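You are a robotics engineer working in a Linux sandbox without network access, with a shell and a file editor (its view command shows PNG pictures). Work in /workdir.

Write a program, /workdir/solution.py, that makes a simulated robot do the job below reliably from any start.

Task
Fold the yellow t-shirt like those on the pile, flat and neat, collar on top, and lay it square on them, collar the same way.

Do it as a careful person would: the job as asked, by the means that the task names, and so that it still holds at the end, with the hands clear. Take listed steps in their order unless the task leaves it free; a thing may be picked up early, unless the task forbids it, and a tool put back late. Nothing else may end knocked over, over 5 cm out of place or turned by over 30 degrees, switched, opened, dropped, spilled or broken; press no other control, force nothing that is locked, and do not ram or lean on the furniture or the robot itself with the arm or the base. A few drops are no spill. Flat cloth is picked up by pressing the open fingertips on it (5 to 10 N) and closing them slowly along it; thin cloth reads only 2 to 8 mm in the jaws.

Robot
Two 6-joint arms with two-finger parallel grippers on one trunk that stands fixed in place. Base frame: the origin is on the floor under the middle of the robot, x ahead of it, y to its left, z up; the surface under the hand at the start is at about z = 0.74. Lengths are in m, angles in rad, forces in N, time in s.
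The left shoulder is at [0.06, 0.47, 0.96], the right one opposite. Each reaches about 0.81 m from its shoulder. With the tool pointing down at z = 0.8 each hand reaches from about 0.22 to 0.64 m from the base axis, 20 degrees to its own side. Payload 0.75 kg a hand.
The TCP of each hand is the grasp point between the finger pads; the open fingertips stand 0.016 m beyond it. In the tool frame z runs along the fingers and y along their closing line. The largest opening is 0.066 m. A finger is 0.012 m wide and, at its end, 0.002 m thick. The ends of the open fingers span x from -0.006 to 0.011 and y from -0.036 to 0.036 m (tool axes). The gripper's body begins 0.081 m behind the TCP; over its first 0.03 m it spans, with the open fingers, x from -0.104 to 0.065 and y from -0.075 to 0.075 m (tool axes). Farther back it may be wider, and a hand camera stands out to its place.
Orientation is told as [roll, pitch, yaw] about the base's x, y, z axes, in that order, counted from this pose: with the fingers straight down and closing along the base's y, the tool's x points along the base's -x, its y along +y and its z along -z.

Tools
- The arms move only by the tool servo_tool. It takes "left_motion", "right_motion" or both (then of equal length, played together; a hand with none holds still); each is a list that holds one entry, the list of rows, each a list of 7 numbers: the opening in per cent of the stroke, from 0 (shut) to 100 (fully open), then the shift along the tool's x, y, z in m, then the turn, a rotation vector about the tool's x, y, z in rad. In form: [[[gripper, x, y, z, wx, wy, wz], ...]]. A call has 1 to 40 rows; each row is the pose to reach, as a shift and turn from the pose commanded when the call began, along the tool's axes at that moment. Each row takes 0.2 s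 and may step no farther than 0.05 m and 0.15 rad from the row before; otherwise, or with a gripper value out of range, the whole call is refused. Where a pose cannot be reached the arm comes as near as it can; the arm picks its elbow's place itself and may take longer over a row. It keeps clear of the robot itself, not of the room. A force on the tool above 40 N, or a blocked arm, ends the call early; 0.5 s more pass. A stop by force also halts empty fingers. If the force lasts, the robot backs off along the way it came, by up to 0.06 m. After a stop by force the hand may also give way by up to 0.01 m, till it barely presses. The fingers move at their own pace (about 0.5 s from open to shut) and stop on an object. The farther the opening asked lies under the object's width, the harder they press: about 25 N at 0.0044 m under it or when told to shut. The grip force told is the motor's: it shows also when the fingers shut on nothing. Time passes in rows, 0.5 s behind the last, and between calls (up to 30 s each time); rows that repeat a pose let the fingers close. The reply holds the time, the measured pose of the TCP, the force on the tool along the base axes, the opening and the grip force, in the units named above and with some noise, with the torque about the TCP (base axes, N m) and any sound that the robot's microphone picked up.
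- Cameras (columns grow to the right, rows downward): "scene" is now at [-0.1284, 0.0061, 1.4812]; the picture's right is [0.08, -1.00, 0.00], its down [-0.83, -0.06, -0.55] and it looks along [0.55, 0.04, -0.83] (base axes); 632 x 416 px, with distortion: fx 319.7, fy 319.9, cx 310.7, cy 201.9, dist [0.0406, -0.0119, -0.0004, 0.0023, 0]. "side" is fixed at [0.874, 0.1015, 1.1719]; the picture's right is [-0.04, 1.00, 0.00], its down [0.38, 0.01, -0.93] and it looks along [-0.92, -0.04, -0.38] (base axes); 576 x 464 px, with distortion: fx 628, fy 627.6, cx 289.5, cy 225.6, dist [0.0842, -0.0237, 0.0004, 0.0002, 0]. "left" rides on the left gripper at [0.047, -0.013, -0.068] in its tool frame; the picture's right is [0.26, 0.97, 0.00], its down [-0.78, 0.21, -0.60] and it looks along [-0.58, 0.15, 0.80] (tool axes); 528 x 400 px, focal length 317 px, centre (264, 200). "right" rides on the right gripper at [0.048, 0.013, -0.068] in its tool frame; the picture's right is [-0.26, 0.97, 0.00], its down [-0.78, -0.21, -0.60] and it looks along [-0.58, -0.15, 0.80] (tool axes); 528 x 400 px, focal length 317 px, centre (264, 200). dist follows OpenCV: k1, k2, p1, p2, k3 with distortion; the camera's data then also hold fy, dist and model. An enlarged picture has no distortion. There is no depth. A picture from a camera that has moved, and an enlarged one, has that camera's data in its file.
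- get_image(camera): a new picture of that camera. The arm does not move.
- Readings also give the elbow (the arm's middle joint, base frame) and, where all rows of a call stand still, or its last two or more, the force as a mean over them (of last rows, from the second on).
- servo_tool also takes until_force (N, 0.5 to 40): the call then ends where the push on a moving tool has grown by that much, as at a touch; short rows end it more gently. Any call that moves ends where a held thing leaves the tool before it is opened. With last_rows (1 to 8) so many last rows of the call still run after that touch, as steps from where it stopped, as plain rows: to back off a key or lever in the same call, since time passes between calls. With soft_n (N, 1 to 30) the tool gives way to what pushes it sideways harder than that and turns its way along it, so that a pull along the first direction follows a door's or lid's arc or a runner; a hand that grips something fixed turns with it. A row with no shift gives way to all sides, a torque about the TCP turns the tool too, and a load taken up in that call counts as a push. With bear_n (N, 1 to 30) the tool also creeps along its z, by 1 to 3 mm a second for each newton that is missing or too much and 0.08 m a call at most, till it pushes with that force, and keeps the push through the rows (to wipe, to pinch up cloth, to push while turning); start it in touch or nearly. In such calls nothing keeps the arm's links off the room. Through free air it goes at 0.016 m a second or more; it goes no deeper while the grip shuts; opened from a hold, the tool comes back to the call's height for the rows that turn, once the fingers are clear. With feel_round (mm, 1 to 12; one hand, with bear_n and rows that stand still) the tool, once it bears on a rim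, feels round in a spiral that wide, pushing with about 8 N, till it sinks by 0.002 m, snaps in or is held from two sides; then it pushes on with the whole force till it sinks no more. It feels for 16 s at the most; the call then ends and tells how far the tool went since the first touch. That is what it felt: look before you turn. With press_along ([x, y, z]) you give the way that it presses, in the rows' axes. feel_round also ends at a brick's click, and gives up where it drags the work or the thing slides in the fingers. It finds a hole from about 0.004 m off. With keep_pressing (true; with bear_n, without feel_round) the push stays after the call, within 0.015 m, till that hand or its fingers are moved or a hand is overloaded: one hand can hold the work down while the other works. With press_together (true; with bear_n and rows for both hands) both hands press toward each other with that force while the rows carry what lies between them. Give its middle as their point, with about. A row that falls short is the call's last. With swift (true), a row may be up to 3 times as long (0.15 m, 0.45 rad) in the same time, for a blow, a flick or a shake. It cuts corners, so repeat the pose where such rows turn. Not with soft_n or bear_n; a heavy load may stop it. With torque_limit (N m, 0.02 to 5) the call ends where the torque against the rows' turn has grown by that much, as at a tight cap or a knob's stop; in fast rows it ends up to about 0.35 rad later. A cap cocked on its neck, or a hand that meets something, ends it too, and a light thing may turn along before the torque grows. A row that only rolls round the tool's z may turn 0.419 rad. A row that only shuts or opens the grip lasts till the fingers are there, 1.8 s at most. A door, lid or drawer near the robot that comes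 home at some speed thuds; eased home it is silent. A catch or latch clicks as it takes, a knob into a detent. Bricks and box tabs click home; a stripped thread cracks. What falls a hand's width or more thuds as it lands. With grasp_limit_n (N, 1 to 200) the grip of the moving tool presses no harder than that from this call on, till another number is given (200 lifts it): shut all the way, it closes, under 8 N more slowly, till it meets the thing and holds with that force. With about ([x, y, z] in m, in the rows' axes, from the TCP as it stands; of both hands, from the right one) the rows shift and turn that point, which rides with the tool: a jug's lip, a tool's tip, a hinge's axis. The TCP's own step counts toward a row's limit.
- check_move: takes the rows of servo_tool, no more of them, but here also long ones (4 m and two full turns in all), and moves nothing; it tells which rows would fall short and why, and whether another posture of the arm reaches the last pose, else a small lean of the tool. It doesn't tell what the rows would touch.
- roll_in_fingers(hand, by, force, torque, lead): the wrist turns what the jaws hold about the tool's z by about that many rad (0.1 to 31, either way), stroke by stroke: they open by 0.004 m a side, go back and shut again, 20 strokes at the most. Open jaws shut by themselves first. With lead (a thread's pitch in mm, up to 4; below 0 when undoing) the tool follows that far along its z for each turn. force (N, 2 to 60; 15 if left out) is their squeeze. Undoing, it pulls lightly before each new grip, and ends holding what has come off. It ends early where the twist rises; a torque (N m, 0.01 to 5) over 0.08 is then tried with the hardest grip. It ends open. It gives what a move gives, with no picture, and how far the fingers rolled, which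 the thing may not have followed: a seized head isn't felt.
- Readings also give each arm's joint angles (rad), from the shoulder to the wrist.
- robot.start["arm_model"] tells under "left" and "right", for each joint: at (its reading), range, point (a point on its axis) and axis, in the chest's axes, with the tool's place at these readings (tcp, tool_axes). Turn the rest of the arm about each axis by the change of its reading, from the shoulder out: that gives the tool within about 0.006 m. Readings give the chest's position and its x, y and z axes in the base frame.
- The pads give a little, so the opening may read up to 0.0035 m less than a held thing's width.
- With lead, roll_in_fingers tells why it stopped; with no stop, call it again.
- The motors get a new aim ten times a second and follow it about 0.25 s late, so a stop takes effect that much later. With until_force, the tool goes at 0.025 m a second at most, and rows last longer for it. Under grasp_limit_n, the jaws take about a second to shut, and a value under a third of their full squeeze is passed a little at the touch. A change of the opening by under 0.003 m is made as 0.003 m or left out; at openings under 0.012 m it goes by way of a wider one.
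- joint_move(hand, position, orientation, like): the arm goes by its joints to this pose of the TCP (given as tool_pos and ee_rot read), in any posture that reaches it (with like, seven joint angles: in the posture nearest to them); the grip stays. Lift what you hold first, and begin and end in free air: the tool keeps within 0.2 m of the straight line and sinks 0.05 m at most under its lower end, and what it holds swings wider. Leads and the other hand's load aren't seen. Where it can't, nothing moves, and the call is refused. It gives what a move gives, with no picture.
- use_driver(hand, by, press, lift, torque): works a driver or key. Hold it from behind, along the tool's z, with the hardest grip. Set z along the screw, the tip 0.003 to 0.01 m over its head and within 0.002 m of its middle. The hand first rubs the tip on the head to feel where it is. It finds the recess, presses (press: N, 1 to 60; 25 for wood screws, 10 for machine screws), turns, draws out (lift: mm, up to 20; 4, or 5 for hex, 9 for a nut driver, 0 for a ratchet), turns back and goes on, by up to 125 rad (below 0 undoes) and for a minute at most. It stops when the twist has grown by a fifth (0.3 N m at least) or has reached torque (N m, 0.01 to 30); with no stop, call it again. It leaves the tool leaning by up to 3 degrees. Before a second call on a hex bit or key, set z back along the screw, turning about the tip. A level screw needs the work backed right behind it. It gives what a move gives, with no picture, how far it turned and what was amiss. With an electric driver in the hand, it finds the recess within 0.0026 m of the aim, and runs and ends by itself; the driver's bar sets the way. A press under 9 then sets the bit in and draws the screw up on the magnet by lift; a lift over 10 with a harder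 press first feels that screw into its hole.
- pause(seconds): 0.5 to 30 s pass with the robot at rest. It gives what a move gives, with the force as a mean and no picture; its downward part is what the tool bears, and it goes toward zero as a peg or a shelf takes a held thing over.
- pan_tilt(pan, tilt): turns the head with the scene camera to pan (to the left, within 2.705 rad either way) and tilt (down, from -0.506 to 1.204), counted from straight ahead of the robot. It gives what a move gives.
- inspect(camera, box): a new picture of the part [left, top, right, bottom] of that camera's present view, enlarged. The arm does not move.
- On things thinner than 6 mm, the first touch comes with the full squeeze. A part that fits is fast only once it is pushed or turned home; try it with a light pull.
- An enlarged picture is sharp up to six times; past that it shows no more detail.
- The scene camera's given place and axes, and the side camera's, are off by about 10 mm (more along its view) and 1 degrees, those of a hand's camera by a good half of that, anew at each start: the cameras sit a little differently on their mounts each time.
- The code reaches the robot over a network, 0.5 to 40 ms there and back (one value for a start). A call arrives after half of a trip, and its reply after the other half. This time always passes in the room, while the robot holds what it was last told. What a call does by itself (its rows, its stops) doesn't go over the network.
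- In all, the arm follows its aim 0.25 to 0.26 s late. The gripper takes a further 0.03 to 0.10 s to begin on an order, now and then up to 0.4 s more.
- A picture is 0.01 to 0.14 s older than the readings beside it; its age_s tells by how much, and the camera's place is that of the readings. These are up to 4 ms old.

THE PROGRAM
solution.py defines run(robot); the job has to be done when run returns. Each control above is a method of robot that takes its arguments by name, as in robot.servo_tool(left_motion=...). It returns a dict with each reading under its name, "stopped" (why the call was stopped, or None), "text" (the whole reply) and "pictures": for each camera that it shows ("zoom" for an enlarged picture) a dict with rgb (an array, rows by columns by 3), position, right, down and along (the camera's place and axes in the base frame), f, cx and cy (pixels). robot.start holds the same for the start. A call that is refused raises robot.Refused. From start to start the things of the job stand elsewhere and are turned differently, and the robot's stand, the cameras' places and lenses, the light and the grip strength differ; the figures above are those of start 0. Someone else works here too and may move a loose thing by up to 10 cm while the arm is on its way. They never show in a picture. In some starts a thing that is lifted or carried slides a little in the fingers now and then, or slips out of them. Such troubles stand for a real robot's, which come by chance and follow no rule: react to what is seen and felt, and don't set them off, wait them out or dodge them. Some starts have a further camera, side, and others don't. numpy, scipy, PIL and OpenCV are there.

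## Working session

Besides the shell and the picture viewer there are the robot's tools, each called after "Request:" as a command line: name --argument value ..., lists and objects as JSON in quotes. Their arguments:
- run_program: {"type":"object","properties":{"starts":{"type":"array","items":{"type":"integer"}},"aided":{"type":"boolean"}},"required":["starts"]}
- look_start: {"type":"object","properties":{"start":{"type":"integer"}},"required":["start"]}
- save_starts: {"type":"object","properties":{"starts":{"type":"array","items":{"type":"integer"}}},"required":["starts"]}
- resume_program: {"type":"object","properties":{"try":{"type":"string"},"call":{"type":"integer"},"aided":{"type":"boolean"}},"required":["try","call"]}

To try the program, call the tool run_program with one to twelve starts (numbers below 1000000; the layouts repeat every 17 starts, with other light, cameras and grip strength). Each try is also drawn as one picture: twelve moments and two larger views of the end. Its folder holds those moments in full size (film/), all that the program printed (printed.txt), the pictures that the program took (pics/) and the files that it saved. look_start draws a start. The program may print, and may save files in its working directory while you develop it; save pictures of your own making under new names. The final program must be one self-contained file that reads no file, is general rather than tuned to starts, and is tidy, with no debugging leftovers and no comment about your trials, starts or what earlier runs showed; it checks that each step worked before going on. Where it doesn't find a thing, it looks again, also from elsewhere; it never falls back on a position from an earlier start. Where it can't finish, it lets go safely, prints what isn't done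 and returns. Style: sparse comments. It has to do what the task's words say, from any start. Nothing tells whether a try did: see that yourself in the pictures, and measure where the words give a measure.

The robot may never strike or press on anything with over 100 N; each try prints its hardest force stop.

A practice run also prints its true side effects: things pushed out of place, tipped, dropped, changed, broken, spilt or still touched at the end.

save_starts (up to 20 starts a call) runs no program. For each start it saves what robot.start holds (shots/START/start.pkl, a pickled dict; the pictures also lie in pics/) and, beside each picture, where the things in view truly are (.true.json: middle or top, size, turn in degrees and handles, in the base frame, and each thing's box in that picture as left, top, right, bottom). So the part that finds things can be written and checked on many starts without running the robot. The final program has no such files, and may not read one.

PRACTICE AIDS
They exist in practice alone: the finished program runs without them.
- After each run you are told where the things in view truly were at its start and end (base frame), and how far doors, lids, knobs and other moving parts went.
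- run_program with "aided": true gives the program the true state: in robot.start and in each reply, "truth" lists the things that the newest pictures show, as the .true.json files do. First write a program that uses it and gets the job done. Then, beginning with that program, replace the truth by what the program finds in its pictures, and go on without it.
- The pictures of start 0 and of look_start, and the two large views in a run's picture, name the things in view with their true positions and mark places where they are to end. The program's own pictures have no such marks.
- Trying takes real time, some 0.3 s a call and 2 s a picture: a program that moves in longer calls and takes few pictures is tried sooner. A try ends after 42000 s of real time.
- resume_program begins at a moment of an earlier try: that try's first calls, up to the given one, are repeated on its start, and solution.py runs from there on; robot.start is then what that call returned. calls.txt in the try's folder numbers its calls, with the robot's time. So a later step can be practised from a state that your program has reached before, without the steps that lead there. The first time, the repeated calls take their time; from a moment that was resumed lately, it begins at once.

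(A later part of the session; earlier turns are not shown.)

```bash
cd /workdir/dev; sed -n 1,420p job.py
```

```text
class Spreader(Hands):
    """From a heap to a shirt that lies flat and face down, its collar toward the robot."""

    def look(self, z=TABLE + 0.006):
        view = self.eyes.seek(lambda: self.eyes.shirt(z), 'yellow shirt')
        keep(self, view, sys._getframe(1).f_code.co_name)  #D
        return view

    def find_pile(self):
        self.pile = self.eyes.seek(self.eyes.pile, 'pile').frame
        return self.pile

    def take_ends(self, view, ends, hover=0.04):
        self.pinch({h: (view.hold(h, xy, 0.016), heading(view.outward(xy))) for h, xy in ends.items()}, view.centre, hover=hover)

    def share(self, view, ends):
        """Gives each hand one of two points, or None where they are out of reach."""
        for left, right in (sorted(ends, key=lambda p: -p[1]), sorted(ends, key=lambda p: p[1])):
            hands = {'left': left, 'right': right}
            if left[1] > right[1] - 0.03 and np.linalg.norm(left - right) > 0.21 and \
                    all(np.linalg.norm(view.hold(h, xy) - xy) < 0.05 for h, xy in hands.items()):
                return hands

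    def draw_out(self, view, point):
        """Hangs the shirt from one point and draws it out to the left; the hand keeps hold."""
        self.take_ends(view, {'left': point}, 0.07)
        start, end = A(0.33, -0.12), A(0.46, min(0.42, self.eyes.left_edge - 0.1))
        R = tool(self.yaw['left'])
        self.carry([{'left': (lift(start + A(0.03, 0.08), 1.2), R), 'step': 0.08}, {'left': (lift(start, 1.31), R), 'step': 0.06},
                    {'left': (None,), 'rows': 2}] +
                   [{'left': (lift(xy, z), R), 'step': 0.07} for xy, z in trail(start, end, 1.3, TABLE + 0.03)], swift=True)

    def lay_out(self, drop):
        """Stretches the shirt between the hands and lays it down toward the robot."""
        rim = A([0.27, -0.28], [0.33, -0.26], [0.39, -0.21], [0.45, -0.18], [0.56, -0.17])
        y = next((y for y in np.arange(0.0, 0.1, 0.005) if gap_to(self.pile, rim + A(0, y)).min() > 0.011), 0.1)
        top = TABLE + drop + 0.03
        span = self.hold_up(A(0.53, y + 0.02), top, 0.56) + 0.005
        far, near = A(0.62, y), A(0.27, y)
        self.carry([self.pair(far, top - 0.03, span)] + [self.pair(xy, z, span) for xy, z in trail(far, near, top - 0.03, TABLE + 0.008)],
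                   step=0.06, swift=True)
        self.ends = [self.tip(h) for h in HANDS]
        self.let_go()

    def front_faces_me(self):
        mid = (self.arms.pos('left') + self.arms.pos('right')) / 2
        chest = mid + np.array([[(0, y, z) for y in np.arange(-0.12, 0.12, RES)] for z in np.arange(-0.38, -0.18, RES)])
        cam = self.eyes.zoom(chest.reshape(-1, 3))
        im = cv2.remap(cam['rgb'], project(self.eyes.fixed(cam), chest).astype(np.float32), None, cv2.INTER_LINEAR).astype(np.float32)
        cv2.imwrite('hanging%02d.png' % N[0], im[:, :, ::-1]); log('leaf', leaf_in(im, ~near_to(~colours(im)[0], 5)).sum())  #D
        return leaf_in(im, ~near_to(~colours(im)[0], 5)).sum() > 25

    def lane(self):
        """Start and end of the line along which the shirt is laid, slanted as far as keeps it off the pile."""
        for s in np.arange(0, 1.01, 0.05):
            near, far = A(0.205, 0.15 * s), A(0.655, 0.035 * s)
            if gap_to(self.pile, Frame(far - 0.405 * unit(far - near), heading(near - far))(RIM * (1, 0.9))).min() > 0.008:
                break
        return near, far

    def free_sleeves(self, y, span):
        """Lays the top of the hanging shirt on its back and peels it off, so that the sleeves hang on the side that will lie up."""
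        down_and_up = (0.58, 0.44), (0.45, 0.315), (0.33, 0.18), (0.28, 0.11), (0.28, 0.11), (0.34, 0.2), (0.46, 0.33), (0.54, 0.45)
        self.carry([self.pair(A(x, y), TABLE + z, span) for x, z in down_and_up[:4]], step=0.06, swift=True); shot(self, 'reversed')  #D
        down_and_up = down_and_up[5:]  #D
        self.carry([self.pair(A(x, y), TABLE + z, span) for x, z in down_and_up], step=0.06, swift=True)
        shot(self, 'peeled')  #D

    def lay_by_hem(self, view, corners, may_turn=True):
        """Hangs the shirt by its hem corners and lays it face down, hem away, still held; turns it round first if need be."""
        along = heading(corners['left'] - corners['right'])
        holds = {}
        for h, xy in corners.items():
            yaw = pinch_yaw(h, view.hold(h, xy), along)
            holds[h] = view.hold(h, xy, 0.012, yaw, 0.015), yaw
        self.pinch(holds, view.centre, opening=0.03)
        near, far = self.lane()
        top = TABLE + 0.44
        span = self.hold_up(A(0.45, near[1] / 2 + 0.02), top, 0.3) + 0.004
        face_up = view.leaf.sum() > 60 and min(xy[0] for xy in corners.values()) > view.centre[0] + 0.08
        if may_turn and (face_up or self.front_faces_me()):
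            start, end = A(0.45, 0.2), A(0.39, -0.02)
            legs = [self.pair(start, top, span, 0.5)]
            legs += [self.pair(xy, z, span - 0.01, t) for (xy, z), t in zip(trail(start, end, top - 0.12, TABLE + 0.015), (1.0, 1.45, 1.7, 1.75))]
            self.carry(legs, step=0.06, swift=True)
            spots = {'left': self.tip('right'), 'right': self.tip('left')}
            self.let_go()
            view = self.look()
            out = unit(spots['left'] - spots['right'])
            corners = {h: view.nearest(spots[h] + 0.04 * SIDE[h] * out + 0.03 * spin(-np.pi / 2) @ out) for h in HANDS}
            return self.lay_by_hem(view, corners, False)
        self.free_sleeves(near[1] / 2 + 0.02, span)
        slant = heading(far - near)
        self.carry([self.pair(near, top, span, slant), {**self.pair(near, top - 0.012, span, slant), 'rows': 2}] +
                   [self.pair(xy, z, span, slant) for xy, z in trail(near, far, top - 0.012, TABLE + 0.008)], step=0.055, swift=True)
        self.yaw = {h: self.yaw[h] + slant for h in HANDS}
        st(self.arms, 'laid')  #D

    def hem_corners(self, view):
        match = Match(view, BOTTOM)
        log('hem score', round(match.score, 2))  #D
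        if match.score > 0.86:
            return self.share(view, [view.nearest(match.frame(HEM * (1, s) + A(-0.02, 0.02 * s))) for s in (1, -1)])

    def sleeve_ends(self, view):
        match, s = max(((Match(view, TOP & (RIM[:, 1] * s > 0.05)), s) for s in (1, -1)), key=lambda m: m[0].score)
        log('sleeve score', round(match.score, 2))  #D
        if match.score > 0.84:
            local = match.frame.local(view.edge)
            other = view.edge[np.argmax(local @ A(0.5, -s) - 2 * np.maximum(-0.2 - local[:, 0], 0))]
            return self.share(view, [view.nearest(match.frame(CUFF * (1, s) + A(0, 0.02 * s))), other])

    def free_corner(self, view):
        """The corner that hung lowest between the last two holds, and how low."""
        depth = (view.edge - self.ends[0]) @ spin(np.pi / 2) @ unit(self.ends[1] - self.ends[0])
        return view.edge[abs(depth).argmax()], abs(depth).max()

    def next_corners(self, view):
        corner, depth = self.free_corner(view)
        ends = [view.nearest(p + 0.04 * unit(p - q)) for p, q in (self.ends, self.ends[::-1])]
        ends.sort(key=lambda p: abs(np.linalg.norm(p - corner) - 0.3))
        if depth > 0.16:
            return self.share(view, [corner, ends[0]]) or self.share(view, [corner, ends[1]])

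    def loose_tip(self, view, done):
        tips = [t for t in view.tips() if np.linalg.norm(view.hold('left', t[1]) - t[1]) < 0.04] or [(0, view.centre, A(0, 0))]
        if done[-1:] in (['ends'], ['pair']):
            corner = self.free_corner(view)[0]
            return min(tips, key=lambda t: np.linalg.norm(t[1] - corner))[1]
        if done[-1:] == ['drawn']:
            tips = sorted(tips, key=lambda t: -np.linalg.norm(t[1] - A(0.46, 0.42)))
            return tips[min(len(tips) - 1, int(done[-2:] == ['drawn'] * 2 and len(done) % 2 == 0))][1]
        return max(tips, key=lambda t: t[0] - 0.06 * t[2] @ outward('left', t[1]))[1]

    def lies_flat(self, view):
        match = Match(view, RIM[:, 0] > -0.35)
        collar = match.fit[YOKE].mean()
        log('flat score', round(match.score, 2), 'yoke', round(collar, 2), match.frame.origin.round(3), round(np.degrees(match.frame.angle)))  #D
        if match.score > 0.5 and collar > 0.7 and abs(match.frame.angle) > 2.7 and view.leaf.sum() < 15:
            return match.frame

    def spread(self):
        """Gives the flat shirt's frame; the hands still hold its hem corners."""
        done = []
        for _ in range(24):
            view = self.look()
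            log(done)  #D
            if time.time() - T0 > GUARD: break  #D
            pile = self.eyes.pile(glance=True)
            self.pile = pile.frame if pile.found else self.pile
            hem = done[-3:] != ['hem'] * 3 and self.hem_corners(view)
            pair = done[-2:] != ['pair'] * 2 and (self.sleeve_ends(view) or done[-1:] == ['ends'] and self.next_corners(view))
            try:
                if hem:
                    self.lay_by_hem(view, hem)
                    frame = self.lies_flat(self.look())
                    if frame:
                        return frame
                    self.let_go(50)
                    done.append('hem')
                elif pair:
                    self.take_ends(view, pair)
                    self.lay_out(0.42)
                    done.append('pair')
                else:
                    self.draw_out(view, self.loose_tip(view, done))
                    view = self.look()
                    end = view.farthest(self.tip('left'))
                    length = np.linalg.norm(end - self.tip('left'))
                    log('length', length)  #D
                    if length > 0.385 and np.linalg.norm(view.hold('right', end) - end) < 0.04:
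                        self.take_ends(view, {'right': end})
                        self.lay_out(0.33)
                        done.append('ends')
                    else:
                        self.let_go()
                        done.append('drawn')
            except Setback:
                log('setback', sys.exc_info()[1])  #D
                self.put_down()
        raise Setback('the shirt would not lie flat')

    def put_down(self):
        a = self.arms
        holding = [h for h in self.held if not self.empty(h) and a.aim(h)[0][2] > 0.87]
        if holding:
            a.go({h: self.place(h, A(0.38, 0.1 + 0.17 * SIDE[h]), TABLE + 0.06, tool()) for h in holding}, step=0.07, swift=True)
        self.let_go()


class Folder(Spreader):
    """From the flat shirt to a folded one, its fold toward the robot."""

    HALF_WIDTH = 0.083

    def arch(self, h, goal, height, drift=0.0):
        start = self.tip(h)
        self.carry([{h: self.place(h, start + t * (goal - start) + t ** 0.7 * drift, TABLE + 0.02 + up * height)}
                    for t, up in ((0.2, 0.75), (0.5, 1.0), (0.8, 0.7), (1.0, 0.2))], step=0.035)

    def turn_in(self, h, frame, to):
        """Lays what the hand holds on the shirt, this far from its middle line."""
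        u, v = frame.local(self.tip(h))
        goal = frame(A(u + 0.003, -SIDE[h] * to))
        self.arch(h, goal, min(0.045, 0.5 * abs(abs(v) - to)))
        self.set_down({h: (goal, TABLE + 0.012, None)})
        self.let_go(40, hands=(h,))

    def take_side(self, h, view, frame, xy):
        """Pinches the cloth just inside its side at xy; gives the place held, along the shirt and out from its middle."""
        yaw = pinch_yaw(h, view.hold(h, xy), frame.angle)
        self.pinch({h: (view.hold(h, xy, 0.01, yaw, 0.015), yaw)}, frame(frame.local(xy) * (0.95, 0)), opening=0.03, rise=0.01)
        return frame.local(self.tip(h)) * (1, -SIDE[h])

    def fold_flap(self, h, view, frame):
        """Takes the sleeve on the hand's side and folds that side in, drawing the side seam taut."""
        s, station, pull = -SIDE[h], -0.13, 0.015
        u, v = self.take_side(h, view, frame, frame(A(station, s * reach_out(view, frame, s, station))))
        to = 2 * self.HALF_WIDTH - v + 0.04
        self.arch(h, frame(A(u, s * to)), 0.25 * (v - to) + 0.016, pull * way(frame.angle))
        edge = reach_out(self.look(), frame, s, -0.062, 0.023)
        log('   flap from', round(u, 3), round(v, 3), 'at', frame.local(self.tip(h)).round(3), 'edge', round(edge, 3))  #D
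        to = s * frame.local(self.tip(h))[1] - np.clip(2 * (edge + 0.003 - self.HALF_WIDTH), -0.008, 0.05)
        self.set_down({h: (frame(A(u + pull, s * to)), TABLE + 0.018, None)})
        self.let_go(45, frame(A(0, -0.01 * s)) - frame.origin)

    def fold_sides(self, frame):
        for h in HANDS:
            self.turn_in(h, frame, 2 * self.HALF_WIDTH - 0.129)
        view = self.look()
        neck = Match(view, SHOULDERS, frame).frame.origin
        frame = Frame(neck, heading(neck - frame(A(-0.4, 0))))
        log('refit', frame.origin.round(3), round(np.degrees(frame.angle), 1))  #D
        self.profile(view, frame)  #D
        for h in HANDS:
            self.fold_flap(h, view, frame)
            view = self.look()
            self.profile(view, frame)  #D
        for _ in range(3):
            v = frame.local(view.edge)[:, 1]
            if abs(v).max() < self.HALF_WIDTH + 0.017:
                break
            h = 'right' if v[abs(v).argmax()] > 0 else 'left'
            log('tuck', h, frame.local(view.edge[abs(v).argmax()]).round(3))  #D
            out = self.take_side(h, view, frame, view.edge[abs(v).argmax()])[1]
            self.turn_in(h, frame, 2 * self.HALF_WIDTH - out - 0.005)
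            view = self.look()
            self.profile(view, frame)  #D
        widths = [sum(reach_out(view, frame, s, u, 0.025) for s in (1, -1)) for u in np.arange(-0.025, -0.4, -0.05)]
        self.require(0.135 < min(widths) and max(widths) < 0.205, 'the sides are not folded evenly')
        return view, frame

    def profile(self, view, frame):  #D
        for h in HANDS: log('   profile', h, [int(1000 * reach_out(view, frame, -SIDE[h], k, 0.025)) for k in np.arange(-0.025, -0.42, -0.05)])  #D

    def take_shoulders(self, view, frame):
        """Nips both edges of the strip below the collar; gives the points taken and how far the collar stands beyond them."""
        for attempt in range(3):
            u, v = frame.local(view.edge).T
            collar = u[abs(v) < 0.075].max()
            station = min(collar - 0.055, frame.local(A(0.275, frame.origin[1]))[0])
            edges = {h: frame(A(station, -SIDE[h] * reach_out(view, frame, -SIDE[h], station))) for h in HANDS}
            thinner = self.nip({h: (edges[h], way(frame.angle + SIDE[h] * np.pi / 2)) for h in HANDS}, 0.04 + 0.004 * attempt, 0.42, 0.008)
            close(self, 'nipped')  #D
            if thinner > (0.0025 if attempt < 2 else 0.001):
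                return edges, collar - station
            self.unnip()
            view = self.look()
        raise Setback('the shoulders were not caught')

    def fold_half(self, view, frame):
        """Rolls the shoulders over in a low arc, which keeps the sleeves inside, and lays them on the hem."""
        edges, collar = self.take_shoulders(view, frame)
        start, span = (edges['left'] + edges['right']) / 2, np.linalg.norm(edges['left'] - edges['right']) - 0.012
        yaw = wrap(frame.angle + np.pi)

        def leg(xy, z, rolled, ease=0.0):
            half = (span - ease) / 2 * way(yaw + np.pi / 2)
            z = min(z, 0.05 + (z - 0.05) * V('arc'))  #D
            return {'spin': 0.25, **{h: self.place(h, xy + SIDE[h] * half, TABLE + z, edge_tool(
                h, yaw + 0.15 * rolled * SIDE[h], 0.9 + 0.1 * rolled, 2.75 * rolled * SIDE[h])) for h in HANDS}}

        rise = (0.02, 0.055, 0.12, 0.012), (0.08, 0.09, 0.4), (0.17, 0.1, 0.65)
        self.carry([leg(start + x * way(yaw), *rest) for x, *rest in rise], step=0.04, swift=True)
        close(self, 'raised')  #D
        u, v = frame.local(self.look().edge).T
        end = u < u.min() + 0.04
        hem = np.median(u[end & (abs(v - v[end].mean()) < 0.05)]) if np.ptp(v[end]) > 0.08 else u.min()
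        corners = v[u < hem + 0.05]
        goal = frame(A(hem - 0.045 + collar, (corners.min() + corners.max()) / 4))
        log('hem end', round(hem, 3), 'goal', goal.round(3), 'from', start.round(3), 'span', round(span, 3))  #D
        fall = (0.75, 0.085, 0.87), (0.97, 0.055, 1.0)
        self.carry([leg(start + t * (goal - start), *rest) for t, *rest in fall] + [{**leg(goal, 0.026, 1.0), 'step': 0.025}], step=0.035, swift=True)
        st(self.arms, 'landed')  #D
        close(self, 'landed')  #D
        self.unclasp()

    def bundle(self, about, ground):
        bundle = Bundle(self.look(ground + 0.017), about)
        bundle.flaw()  #D
        return bundle

    def require(self, fine, flaw):
        """Starts the job afresh over a flaw, or notes it when no try is left."""
        if not fine:
            log('FLAW', flaw)  #D
            if self.tries_left:
                raise Setback(flaw)
            self.flaws.add(flaw)


class Job(Folder):
    """The folded shirt keeps its shape only between two hands, and only one reaches the pile.

    So the pile is slid up to the shirt, takes it on, and is slid back to its place."""

    def __init__(self, robot):
        super().__init__(robot)
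        self.pile = self.home = None
        self.skew = {h: 0.0 for h in HANDS}
        self.tries_left = 0
        self.flaws = set()

    def push(self, h, tips, turns, lean):
        """Runs the open fingertips along this track, so low that they meet the lowest shirt; gives whether they got to its end."""
        a = self.arms
        run = np.r_[0, np.cumsum(np.linalg.norm(np.diff(tips, axis=0), axis=1))]
        marks = np.linspace(0, run[-1], int(run[-1] / 0.03) + 2)
        track = [A(*(np.interp(s, run, v) for v in (*tips.T, turns))) for s in marks]
        twist = nearest_yaw(h, tips[4], turns[4]) - turns[4] - self.skew[h]

        def pose(k, z):
            R = tool(track[k][2] + twist, lean * way(track[k][2]))
            return lift(track[k][:2], z) - 0.016 * R[:, 2], R

        self.carry({h: (*pose(0, TABLE + 0.14), 100)}, step=0.1, swift=True)
        if self.eyes.has_moved(self.pile):
            log('PILE MOVED')  #D
            self.park((h,))
            return False
        self.home = self.home or self.pile
        self.touch_down({h: pose(0, TABLE)}, 100 * STROKE, 10, again=True)
        level = self.tip_height(h) + V('level')
        a.go({h: pose(0, level + 0.004)})
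        k, snags, lag = 1, 0, 0.004 * way(turns[0]) @ outward(h, tips[0]) - 0.002
        log('   level', level.round(4), 'risen', self.tip_height(h).round(4))  #D
        while k < len(track) and snags < 2:
            free = a.go({h: pose(k, level - lag)}, step=0.031) and self.lag(h)[:2] @ way(track[k][2]) > -0.018
            log('   seg' if free else 'JAM', k, self.tip(h).round(3), 'z', round(1000 * (self.tip_height(h) - level), 1), 'lag', (1000 * self.lag(h)).round(), 'F', a.r[h + '_force'], a.r['stopped'] or '')  #D
            if free:
                k, lag = k + 1, np.clip(self.lag(h)[2], -0.012, 0.006)
            else:
                snags += 1
                a.go({h: (a.pos(h) + lift(-0.014 * way(track[k][2]), 0.012),)})
                p, R = a.pose(h)
                self.touch_down({h: (p + (TABLE - self.tip_height(h)) * UP, R)}, 100 * STROKE, 10, 0.015, again=True)
                level = self.tip_height(h) + V('level') + 0.002
        close(self, 'pushed', (h,))  #D
        a.go([{h: (a.aim(h)[0] + lift(-back * way(track[k - 1][2]), up),)} for back, up in ((0.018, 0.008), (0.024, 0.1))])
        self.park((h,))
        self.pile = Frame(self.pile.origin, self.pile.angle + track[k - 1][2] - turns[0])
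        return k == len(track)

    def slide_pile(self, find, goal, pushes, square):
        """Pushes the pile, which find() locates, until it lies at the goal; learns how each hand is turned from its reading."""
        self.pile = find()
        for _ in range(12):
            log('pile at', self.pile.origin.round(3), round(np.degrees(self.pile.angle)), 'goal', goal.origin.round(3), round(np.degrees(goal.angle)), self.skew)  #D
            if np.linalg.norm(self.pile.origin - goal.origin) < 0.024 and abs(wrap(self.pile.angle - goal.angle)) < square:
                return True
            h, tips, turns, lean = pushes.first(self.pile, goal)
            whole = self.push(h, tips, turns, lean)
            meant, self.pile = self.pile.angle, find()
            if whole and np.linalg.norm(tips[-1] - tips[1]) > 0.07:
                self.skew[h] += 0.7 * np.clip(wrap(self.pile.angle - meant), -0.15, 0.15)
        return False

    def fetch_pile(self, bundle):
        frame = bundle.frame
        place = frame(A(-(bundle.size[0] + FOLDED[0]) / 2 - 0.036, 0))
        dock = Frame(np.maximum(place, (0.322 + 0.09 * abs(np.sin(frame.angle)), -1)), frame.angle)
        rim = frame(traced(BOX * bundle.size, 0.035)[0])
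        if not self.slide_pile(self.find_pile, dock, Pushes(ANY_LEAN, rim[rim[:, 0] < frame.origin[0]]), 0.16):
            raise Setback('the pile would not slide up to the shirt')

    def take_fold(self, about):
        """Nips both corners of the fold; gives the bundle and the points held in its frame."""
        for attempt in range(3):
            bundle = self.bundle(about, TABLE)
            inward = {h: way(bundle.frame.angle - SIDE[h] * np.pi / 4) for h in HANDS}
            corners = {h: bundle.edge[np.argsort(bundle.edge @ inward[h])[:8]].mean(0) for h in HANDS}
            thinner = self.nip({h: (corners[h], inward[h]) for h in HANDS}, 0.048 + 0.003 * attempt, 0.55, 0.012)
            close(self, 'corners')  #D
            if thinner > 0.003:
                return bundle, {h: bundle.frame.local(corners[h] + 0.012 * inward[h]) for h in HANDS}
            self.unnip()
        raise Setback('the fold was not caught')

    def draw_onto_pile(self, about):
        """Lifts the fold so high that the rest of the shirt only brushes over the pile, and lays it down square."""
        bundle, holds = self.take_fold(about)
        pile = self.eyes.pile()
        log('pile seen', pile.found and self.pile.local(pile.frame.origin).round(3))  #D
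        if pile.found and np.linalg.norm(pile.frame.origin - self.pile.origin) > 0.02:
            self.pile = pile.frame
        start, shift = bundle.frame, self.pile(A(0.014, 0)) - bundle.frame.origin

        def poses(t, z):
            frame = Frame(start.origin + t * shift, start.angle + min(1, 1.5 * t) * wrap(self.pile.angle - start.angle))
            return {h: (frame(holds[h]), PILE_TOP + z, edge_tool(h, frame.angle + SIDE[h] * (np.pi / 4 - 0.2 * t), 0.55 - 0.3 * t)) for h in HANDS}

        arc = (0.02, 0.02), (0.1, 0.065), (0.3, 0.1), (0.5, 0.12), (0.72, 0.12), (0.87, 0.08), (0.97, 0.04)
        arc = [(t, 0.04 + (z - 0.04) * V('high') if z > 0.04 else z) for t, z in arc]  #D
        for part in arc[:2], arc[2:]:
            self.carry([{h: self.place(h, *pose) for h, pose in poses(t, z).items()} for t, z in part], step=0.025)
            st(self.arms, 'towing')  #D
        self.set_down(poses(1.0, 0.022))
        close(self, 'there')  #D
```

```bash
cd /workdir/dev; sed -n '421,$p' job.py
```

```text
        self.unnip()

    def stack(self, about):
        bundle = self.bundle(about, TABLE)
        shot(self, 'folded')  #D
        self.require(not bundle.flaw(), bundle.flaw())
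        self.fetch_pile(bundle)
        self.draw_onto_pile(bundle.frame.angle)
        bundle = self.bundle(self.pile.angle, PILE_TOP)
        shot(self, 'stacked')  #D
        self.require(not bundle.flaw(), bundle.flaw())
        corners = self.pile.local(bundle.frame(BOX * bundle.size))
        log('on pile', self.pile.local(bundle.frame.origin).round(3), round(np.degrees(wrap(bundle.frame.angle - self.pile.angle))), 'corners', (corners - BOX * FOLDED).round(3).tolist())  #D
        self.require(abs(corners - BOX * FOLDED).max() < 0.023, 'the shirt does not lie square on the pile')
        return bundle

    def return_pile(self, bundle):
        under = Frame(bundle.frame.local(self.pile.origin), self.pile.angle - bundle.frame.angle)

        def find():
            top = self.bundle(self.pile.angle, PILE_TOP).frame
            return Frame(top(under.origin), top.angle + under.angle)

        if self.home and not self.slide_pile(find, self.home, Pushes(FORWARD_LEAN), 0.22):
            self.flaws.add('the pile is not quite back in its place')
        shot(self, 'home')  #D

    def clear_up(self):
        """Lifts the shirt clear of the pile, if it lies on it, and puts the pile back."""
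        view = self.look(PILE_TOP)
        for _ in range(3):
            gap = gap_to(self.pile, view.points)
            if (gap < -0.01).sum() < 300 or self.eyes.pile().found:
                break
            firm = (view.depth[view.mask] > 0.015) & reaches('left', view.points)
            on_top = firm & (gap < -0.03)
            i = np.argmax(view.points[:, 1] - 9 * ~on_top) if on_top.any() else np.argmax(gap - 9 * ~firm)
            self.pinch({'left': (view.points[i], 0.0)}, view.centre, hover=0.06, ground=PILE_TOP if on_top.any() else TABLE)
            self.carry([{'left': (lift(xy, z),)} for xy, z in ((view.points[i], 1.2), (A(0.45, 0.33), 1.2), (A(0.5, 0.36), 0.8))], step=0.06, swift=True)
            self.let_go()
            view = self.look(PILE_TOP)
        if not self.slide_pile(self.find_pile, self.home, Pushes(ANY_LEAN, view.edge[::25]), 0.2):
            raise Setback('the pile would not slide back')
        self.home = None

    def do(self, tries=4):
        tries = V('tries')  #D
        self.calibrate()
        self.find_pile()
        log('pile', self.pile.origin, np.degrees(self.pile.angle))  #D
        for self.tries_left in reversed(range(tries)):
            try:
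                view, frame = self.fold_sides(self.spread())
                self.fold_half(view, frame)
                bundle = self.stack(wrap(frame.angle + np.pi))
                break
            except Setback as why:
                log('FAILED', why)  #D
                print('Setback:', why)
                self.put_down()
                if self.home:
                    self.clear_up()
                if not self.tries_left:
                    raise
        self.return_pile(bundle)


GUARD = 4500  #D
def V(name): return {'tries': 1, 'arc': (1.0, 0.35)[VARIANT % 2], 'high': (1.0, 1.5)[VARIANT // 2 % 2]}[name]  #D


def run(robot):
    global VARIANT; VARIANT = layout(robot) if shirt(robot.start) else 2  #D
    job = Job(robot)
    try:
        job.do()
    except (Setback, robot.Refused) as why:
        job.put_down()
        print('Not done: the shirt is not folded on the pile in its place;', why)
        return
    print('Not quite done: ' + '; '.join(sorted(job.flaws)) if job.flaws else 'Done: the folded shirt lies on the pile.')
```

```bash
cd /workdir/runs; for d in 024_start*; do echo == $d; grep -E "profile|tuck|hem end|bundle|FLAW|FAILED|on pile" $d/log.txt | awk '!s[$0]++' | cut -c1-150 | sed -n '5,22p'; done | head -220
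```

```text
== 024_start62
   profile left [86, 88, 88, 90, 91, 92, 101, 102]
   profile right [89, 91, 87, 86, 84, 83, 84, 73]
tuck left [-0.368 -0.102]
   profile left [87, 88, 90, 93, 97, 106, 120, 124]
   profile right [89, 91, 88, 86, 81, 76, 72, 57]
tuck left [-0.367 -0.124]
   profile left [86, 89, 92, 96, 99, 104, 109, 108]
   profile right [89, 90, 88, 84, 79, 74, 68, 53]
tuck left [-0.332 -0.109]
   profile left [86, 89, 94, 99, 103, 108, 114, 116]
   profile right [89, 90, 86, 82, 75, 66, 58, 41]
hem end -0.403 goal [0.658 0.018] from [ 0.302 -0.012] span 0.164
v20_bundle area 0.0383
   bundle [0.599 0.016] 4 [0.214 0.203] fill 0.872 out [np.float64(0.013), np.float64(0.001)] leaf 143 [ 0.001 -0.029]
FAILED a move was stopped
== 024_start65
   profile left [88, 89, 88, 85, 86, 86, 87, 78]
   profile right [85, 86, 84, 84, 84, 83, 82, 81]
hem end -0.407 goal [0.658 0.013] from [0.294 0.06 ] span 0.163
v16_bundle area 0.0404
   bundle [0.594 0.01 ] -5 [0.217 0.2  ] fill 0.898 out [np.float64(0.002), np.float64(0.003)] leaf 67 [ 0.005 -0.018]
v19_bundle area 0.0404
   bundle [0.595 0.013] 0 [0.226 0.202] fill 0.878 out [np.float64(0.004), np.float64(0.0)] leaf 72 [ 0.003 -0.022]
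v22_bundle area 0.0456
   bundle [0.333 0.026] -7 [0.226 0.232] fill 0.825 out [np.float64(0.008), np.float64(0.007)] leaf 0 
FLAW the folded shirt is not the size of the others
on pile [-0.003 -0.003] -9 corners [[0.012, -0.001], [0.018, 0.035], [-0.019, -0.005], [-0.025, -0.041]]
FLAW the shirt does not lie square on the pile
v24_bundle area 0.0457
   bundle [0.333 0.026] -6 [0.228 0.231] fill 0.824 out [np.float64(0.007), np.float64(0.005)] leaf 0 
v26_bundle area 0.0460
   bundle [ 0.421 -0.242] 29 [0.227 0.23 ] fill 0.847 out [np.float64(0.012), np.float64(0.005)] leaf 41 [-0.027 -0.021]
== 024_start68
   profile left [83, 84, 82, 84, 88, 90, 96, 97]
   profile right [94, 95, 93, 93, 91, 88, 87, 79]
hem end -0.41 goal [0.659 0.007] from [0.293 0.011] span 0.166
v17_bundle area 0.0415
   bundle [0.607 0.019] -9 [0.239 0.208] fill 0.829 out [np.float64(0.005), np.float64(0.006)] leaf 91 [-0.007 -0.014]
FLAW the folded shirt is not square
v23_bundle area 0.0412
   bundle [0.619 0.03 ] -17 [0.232 0.21 ] fill 0.839 out [np.float64(0.006), np.float64(0.005)] leaf 44 [-0.011 -0.014]
v26_bundle area 0.0416
   bundle [0.356 0.051] -5 [0.219 0.208] fill 0.893 out [np.float64(0.002), np.float64(0.008)] leaf 74 [-0.015 -0.019]
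on pile [-0.005 -0.013] -5 corners [[-0.002, -0.013], [0.008, 0.005], [-0.009, -0.013], [-0.019, -0.031]]
FLAW the shirt does not lie square on the pile
v28_bundle area 0.0417
   bundle [0.355 0.051] -6 [0.219 0.209] fill 0.888 out [np.float64(0.004), np.float64(0.009)] leaf 72 [-0.014 -0.019]
v30_bundle area 0.0420
   bundle [ 0.426 -0.169] 17 [0.218 0.207] fill 0.909 out [np.float64(0.001), np.float64(0.004)] leaf 103 [-0.013 -0.027]
v32_bundle area 0.0428
   bundle [ 0.459 -0.415] -19 [0.222 0.206] fill 0.901 out [np.float64(0.003), np.float64(0.005)] leaf 94 [-0.008 -0.026]
== 024_start69
   profile right [75, 77, 77, 79, 80, 83, 83, 79]
hem end -0.407 goal [0.662 0.005] from [0.296 0.011] span 0.162
v17_bundle area 0.0401
   bundle [ 0.606 -0.002] 5 [0.219 0.204] fill 0.893 out [np.float64(0.006), np.float64(0.006)] leaf 113 [ 0.011 -0.025]
FAILED a move was stopped
== 024_start70
   profile left [104, 104, 103, 99, 97, 92, 92, 85]
   profile right [84, 84, 85, 89, 88, 95, 96, 93]
tuck left [-0.078 -0.105]
   profile left [110, 108, 106, 105, 102, 100, 98, 93]
   profile right [75, 80, 84, 88, 88, 93, 94, 92]
tuck left [-0.022 -0.111]
   profile left [113, 116, 115, 111, 108, 104, 99, 91]
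   profile right [67, 72, 78, 82, 83, 91, 92, 90]
tuck left [-0.081 -0.117]
   profile left [123, 116, 117, 117, 115, 112, 107, 97]
   profile right [59, 66, 74, 78, 79, 87, 87, 83]
hem end -0.398 goal [0.645 0.014] from [0.274 0.019] span 0.167
v19_bundle area 0.0425
   bundle [0.575 0.014] 9 [0.214 0.214] fill 0.915 out [np.float64(0.004), np.float64(0.005)] leaf 103 [-0.004 -0.019]
FLAW the folded shirt is not the size of the others
v24_bundle area 0.0425
   bundle [0.574 0.015] 10 [0.215 0.212] fill 0.924 out [np.float64(0.002), np.float64(0.004)] leaf 103 [-0.004 -0.02 ]
v27_bundle area 0.0442
== 024_start71
   profile left [84, 83, 81, 80, 78, 74, 71, 74]
   profile right [89, 87, 84, 82, 83, 84, 90, 90]
hem end -0.408 goal [ 0.662 -0.006] from [ 0.3   -0.002] span 0.16
v17_bundle area 0.0390
   bundle [ 0.603 -0.014] 5 [0.213 0.208] fill 0.874 out [np.float64(0.004), np.float64(0.009)] leaf 120 [ 0.029 -0.035]
v21_bundle area 0.0391
   bundle [ 0.602 -0.013] 3 [0.218 0.205] fill 0.871 out [np.float64(0.004), np.float64(0.007)] leaf 127 [ 0.031 -0.035]
v24_bundle area 0.0388
   bundle [ 0.356 -0.04 ] -9 [0.211 0.206] fill 0.855 out [np.float64(0.01), np.float64(0.002)] leaf 93 [ 0.006 -0.03 ]
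on pile [-0.006  0.007] -9 corners [[-0.0, -0.001], [0.02, 0.031], [-0.011, 0.016], [-0.031, -0.016]]
FLAW the shirt does not lie square on the pile
v26_bundle area 0.0388
   bundle [ 0.357 -0.04 ] -9 [0.212 0.206] fill 0.854 out [np.float64(0.01), np.float64(0.003)] leaf 93 [ 0.006 -0.03 ]
v28_bundle area 0.0405
   bundle [ 0.395 -0.224] 11 [0.209 0.218] fill 0.86 out [np.float64(0.007), np.float64(0.004)] leaf 93 [ 0.006 -0.039]
v30_bundle area 0.0408
   bundle [ 0.436 -0.329] 8 [0.21 0.22] fill 0.856 out [np.float64(0.005), np.float64(0.004)] leaf 91 [ 0.008 -0.041]
v32_bundle area 0.0406
== 024_start73
   profile left [85, 81, 80, 80, 81, 81, 77, 70]
   profile right [88, 84, 84, 83, 81, 78, 81, 81]
hem end -0.411 goal [ 0.666 -0.   ] from [0.299 0.002] span 0.16
v17_bundle area 0.0423
   bundle [0.607 0.001] 3 [0.22  0.214] fill 0.895 out [np.float64(0.004), np.float64(0.004)] leaf 170 [ 0.017 -0.026]
FLAW the folded shirt is not the size of the others
v22_bundle area 0.0423
   bundle [0.607 0.001] 3 [0.22  0.214] fill 0.894 out [np.float64(0.004), np.float64(0.004)] leaf 168 [ 0.017 -0.026]
v25_bundle area 0.0432
   bundle [ 0.351 -0.014] 0 [0.218 0.216] fill 0.897 out [np.float64(0.004), np.float64(0.002)] leaf 168 [ 0.011 -0.031]
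on pile [-0.003 -0.002] -6 corners [[0.001, 0.0], [0.013, 0.022], [-0.008, -0.004], [-0.02, -0.026]]
FLAW the shirt does not lie square on the pile
v27_bundle area 0.0432
   bundle [ 0.351 -0.014] 1 [0.219 0.215] fill 0.896 out [np.float64(0.003), np.float64(0.001)] leaf 168 [ 0.009 -0.031]
v29_bundle area 0.0440
   bundle [ 0.404 -0.248] 9 [0.22  0.223] fill 0.876 out [np.float64(0.003), np.float64(0.005)] leaf 168 [ 0.008 -0.04 ]
v31_bundle area 0.0441
   bundle [ 0.377 -0.508] -25 [0.219 0.22 ] fill 0.88 out [np.float64(0.004), np.float64(0.005)] leaf 180 [ 0.016 -0.038]
== 024_start74
   profile left [78, 78, 79, 84, 86, 87, 92, 92]
   profile right [87, 89, 88, 86, 85, 85, 86, 85]
hem end -0.406 goal [0.658 0.002] from [ 0.292 -0.001] span 0.154
v17_bundle area 0.0408
   bundle [0.594 0.001] 4 [0.226 0.199] fill 0.897 out [np.float64(0.002), np.float64(0.002)] leaf 73 [-0.007 -0.022]
v21_bundle area 0.0409
   bundle [0.594 0.002] 6 [0.229 0.198] fill 0.893 out [np.float64(0.001), np.float64(0.002)] leaf 78 [-0.007 -0.022]
v24_bundle area 0.0397
   bundle [ 0.338 -0.016] 0 [0.208 0.204] fill 0.892 out [np.float64(0.002), np.float64(0.002)] leaf 84 [-0.014 -0.024]
on pile [-0.009  0.002] -2 corners [[-0.017, 0.007], [0.004, 0.013], [-0.002, -0.002], [-0.023, -0.008]]
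v26_bundle area 0.0397
v28_bundle area 0.0409
   bundle [ 0.388 -0.197] 9 [0.205 0.216] fill 0.886 out [np.float64(0.008), np.float64(0.008)] leaf 88 [-0.008 -0.037]
v30_bundle area 0.0411
   bundle [ 0.379 -0.388] -24 [0.211 0.205] fill 0.897 out [np.float64(0.003), np.float64(0.001)] leaf 93 [-0.006 -0.031]
== 024_start76
   profile left [88, 89, 87, 86, 86, 86, 85, 83]
   profile right [80, 81, 86, 88, 89, 89, 85, 77]
hem end -0.406 goal [0.664 0.007] from [0.301 0.026] span 0.157
v17_bundle area 0.0384
   bundle [0.601 0.013] 0 [0.222 0.19 ] fill 0.906 out [np.float64(0.003), np.float64(0.003)] leaf 97 [ 0.    -0.022]
v21_bundle area 0.0385
   bundle [0.6   0.013] -1 [0.221 0.189] fill 0.912 out [np.float64(0.002), np.float64(0.002)] leaf 100 [ 0.001 -0.022]
v24_bundle area 0.0408
   bundle [0.328 0.006] 7 [0.216 0.2  ] fill 0.91 out [np.float64(0.003), np.float64(0.003)] leaf 103 [-0.008 -0.023]
on pile [-0.002 -0.01 ] -1 corners [[-0.007, -0.007], [0.006, -0.003], [0.002, -0.014], [-0.011, -0.018]]
v26_bundle area 0.0409
   bundle [0.329 0.005] 8 [0.217 0.2  ] fill 0.905 out [np.float64(0.001), np.float64(0.004)] leaf 103 [-0.009 -0.022]
v28_bundle area 0.0424
   bundle [ 0.408 -0.213] 25 [0.217 0.208] fill 0.912 out [np.float64(0.004), np.float64(0.003)] leaf 113 [-0.009 -0.028]
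v30_bundle area 0.0436
   bundle [ 0.515 -0.375] 23 [0.218 0.216] fill 0.894 out [np.float64(0.003), np.float64(0.006)] leaf 117 [-0.008 -0.031]
== 024_start77
   profile left [95, 99, 98, 96, 95, 94, 89, 75]
   profile right [81, 81, 82, 82, 83, 91, 91, 89]
hem end -0.411 goal [0.663 0.009] from [0.298 0.049] span 0.164
v17_bundle area 0.0403
   bundle [0.601 0.014] -8 [0.218 0.2  ] fill 0.916 out [np.float64(0.003), np.float64(0.001)] leaf 180 [ 0.007 -0.014]
v20_bundle area 0.0403
   bundle [0.6   0.014] -7 [0.218 0.2  ] fill 0.92 out [np.float64(0.002), np.float64(0.001)] leaf 181 [ 0.007 -0.014]
v23_bundle area 0.0429
   bundle [0.357 0.044] -8 [0.216 0.203] fill 0.915 out [np.float64(0.003), np.float64(0.002)] leaf 168 [-0.008 -0.015]
on pile [0.002 0.   ] -2 corners [[-0.001, 0.003], [0.013, 0.012], [0.005, -0.002], [-0.009, -0.011]]
v25_bundle area 0.0429
   bundle [0.357 0.043] -6 [0.216 0.203] fill 0.913 out [np.float64(0.003), np.float64(0.004)] leaf 170 [-0.009 -0.014]
v27_bundle area 0.0427
   bundle [ 0.36  -0.121] 4 [0.216 0.202] fill 0.912 out [np.float64(0.002), np.float64(0.004)] leaf 175 [-0.007 -0.021]
v29_bundle area 0.0437
   bundle [ 0.399 -0.29 ] 25 [0.214 0.212] fill 0.913 out [np.float64(0.002), np.float64(0.003)] leaf 172 [-0.012 -0.029]
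== 024_start78
   profile left [79, 82, 82, 83, 86, 85, 85, 82]
   profile right [92, 94, 91, 88, 87, 87, 86, 85]
hem end -0.413 goal [0.667 0.002] from [0.298 0.002] span 0.16
v17_bundle area 0.0385
   bundle [ 0.61  -0.002] 0 [0.225 0.199] fill 0.852 out [np.float64(0.005), np.float64(0.006)] leaf 51 [ 0.018 -0.022]
v23_bundle area 0.0372
   bundle [0.619 0.017] -15 [0.222 0.195] fill 0.854 out [np.float64(0.005), np.float64(0.009)] leaf 11 [ 0.025 -0.019]
v26_bundle area 0.0378
   bundle [ 0.352 -0.01 ] 0 [0.212 0.208] fill 0.846 out [np.float64(0.002), np.float64(0.008)] leaf 93 [ 0.007 -0.021]
FLAW the folded shirt is not square
on pile [-0.014 -0.004] -9 corners [[-0.008, -0.012], [0.012, 0.02], [-0.02, 0.003], [-0.039, -0.028]]
FLAW the shirt does not lie square on the pile
v28_bundle area 0.0378
v30_bundle area 0.0392
   bundle [ 0.422 -0.201] 13 [0.215 0.213] fill 0.847 out [np.float64(0.004), np.float64(0.004)] leaf 123 [ 0.009 -0.031]
v32_bundle area 0.0392
   bundle [ 0.482 -0.395] 0 [0.212 0.214] fill 0.847 out [np.float64(0.004), np.float64(0.004)] leaf 125 [ 0.015 -0.032]
v34_bundle area 0.0384
== 024_start81
   profile left [84, 84, 82, 85, 86, 84, 77, 71]
   profile right [93, 93, 94, 92, 95, 96, 96, 94]
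hem end -0.411 goal [0.664 0.001] from [ 0.298 -0.001] span 0.166
v16_bundle area 0.0412
   bundle [0.604 0.002] 0 [0.227 0.2  ] fill 0.901 out [np.float64(0.004), np.float64(0.004)] leaf 70 [ 0.019 -0.012]
v21_bundle area 0.0377
   bundle [0.612 0.008] -2 [0.209 0.196] fill 0.915 out [np.float64(0.001), np.float64(0.003)] leaf 45 [ 0.015 -0.011]
v24_bundle area 0.0429
   bundle [0.349 0.006] -9 [0.224 0.204] fill 0.902 out [np.float64(0.005), np.float64(0.003)] leaf 56 [ 0.01 -0.01]
on pile [0.    0.005] -3 corners [[0.003, 0.007], [0.008, 0.018], [-0.003, 0.003], [-0.008, -0.008]]
v26_bundle area 0.0429
   bundle [0.348 0.006] -8 [0.224 0.203] fill 0.909 out [np.float64(0.004), np.float64(0.002)] leaf 55 [ 0.01 -0.01]
v28_bundle area 0.0450
   bundle [ 0.409 -0.167] 36 [0.227 0.212] fill 0.907 out [np.float64(0.006), np.float64(0.002)] leaf 91 [ 0.005 -0.022]
v30_bundle area 0.0448
   bundle [ 0.452 -0.229] 23 [0.224 0.213] fill 0.911 out [np.float64(0.007), np.float64(0.002)] leaf 82 [ 0.011 -0.021]
v32_bundle area 0.0455
   bundle [ 0.48  -0.441] -20 [0.22  0.206] fill 0.912 out [np.float64(0.002), np.float64(0.003)] leaf 70 [ 0.023 -0.014]
```

```bash
cd /workdir/dev; cat op.py; python3 op.py 024 330 68 71 73 74 77 81
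```

```text
"""op.py RUN w starts: bundle before the tow and on the pile (pile outline drawn), and at the end."""
from big import *
log=lambda *a:None
exec(open('shape.py').read())
run,w=sys.argv[1],int(sys.argv[2]); cols=[]
for k in sys.argv[3:]:
    d=f'/workdir/runs/{run}_start{k}'; L=open(d+'/log.txt').read().split('\n')
    for i in [i for i,l in enumerate(L) if l.startswith('on pile')]:
        v=[l.split()[0] for l in L[:i] if re.match(r'v\d+_bundle',l)]; last=[l.split()[0] for l in L if re.match(r'v\d+_bundle',l)][-1]
        x,y,a=map(float,re.sub(r'[\[\]]',' ',[l for l in L[:i] if l.startswith('pile at')][-1]).split()[2:5])
        F=Frame((x,y),np.radians(a)); col=[]
        for n,f in enumerate((v[-2],v[-1],last)):
            im=cv2.imread(f'{d}/{f}_raw.png'); T=json.load(open(f'{d}/{f}.json'))
            m=biggest(opened(colours(im[:,:,::-1].astype(np.float32))[1],2)); q=np.argwhere(m); c=(q.min(0)+q.max(0))/2; r=80
            o=cv2.resize(cv2.getRectSubPix(im,(2*r,2*r),(c[1],c[0])),(w,w),interpolation=cv2.INTER_CUBIC)
            P=lambda xy:np.round((to_px(xy)-c[::-1]+r)*w/2/r).astype(np.int32)
            if n==1: cv2.polylines(o,[P(F(BOX*FOLDED))],True,(0,0,255),1)
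            if n:
                for t in T['all'] or []:
                    if 'white' in t['name']: cv2.polylines(o,[P(Frame(t['centre'][:2],np.radians(t['yaw']+90))(BOX*FOLDED))],True,(255,0,0),1)
            cv2.putText(o,f'{k} {f}',(2,14),0,.5,(255,255,255),1); col.append(o)
        cols.append(np.vstack(col))
sheet(cols,min(len(cols),6),'s.png')
```

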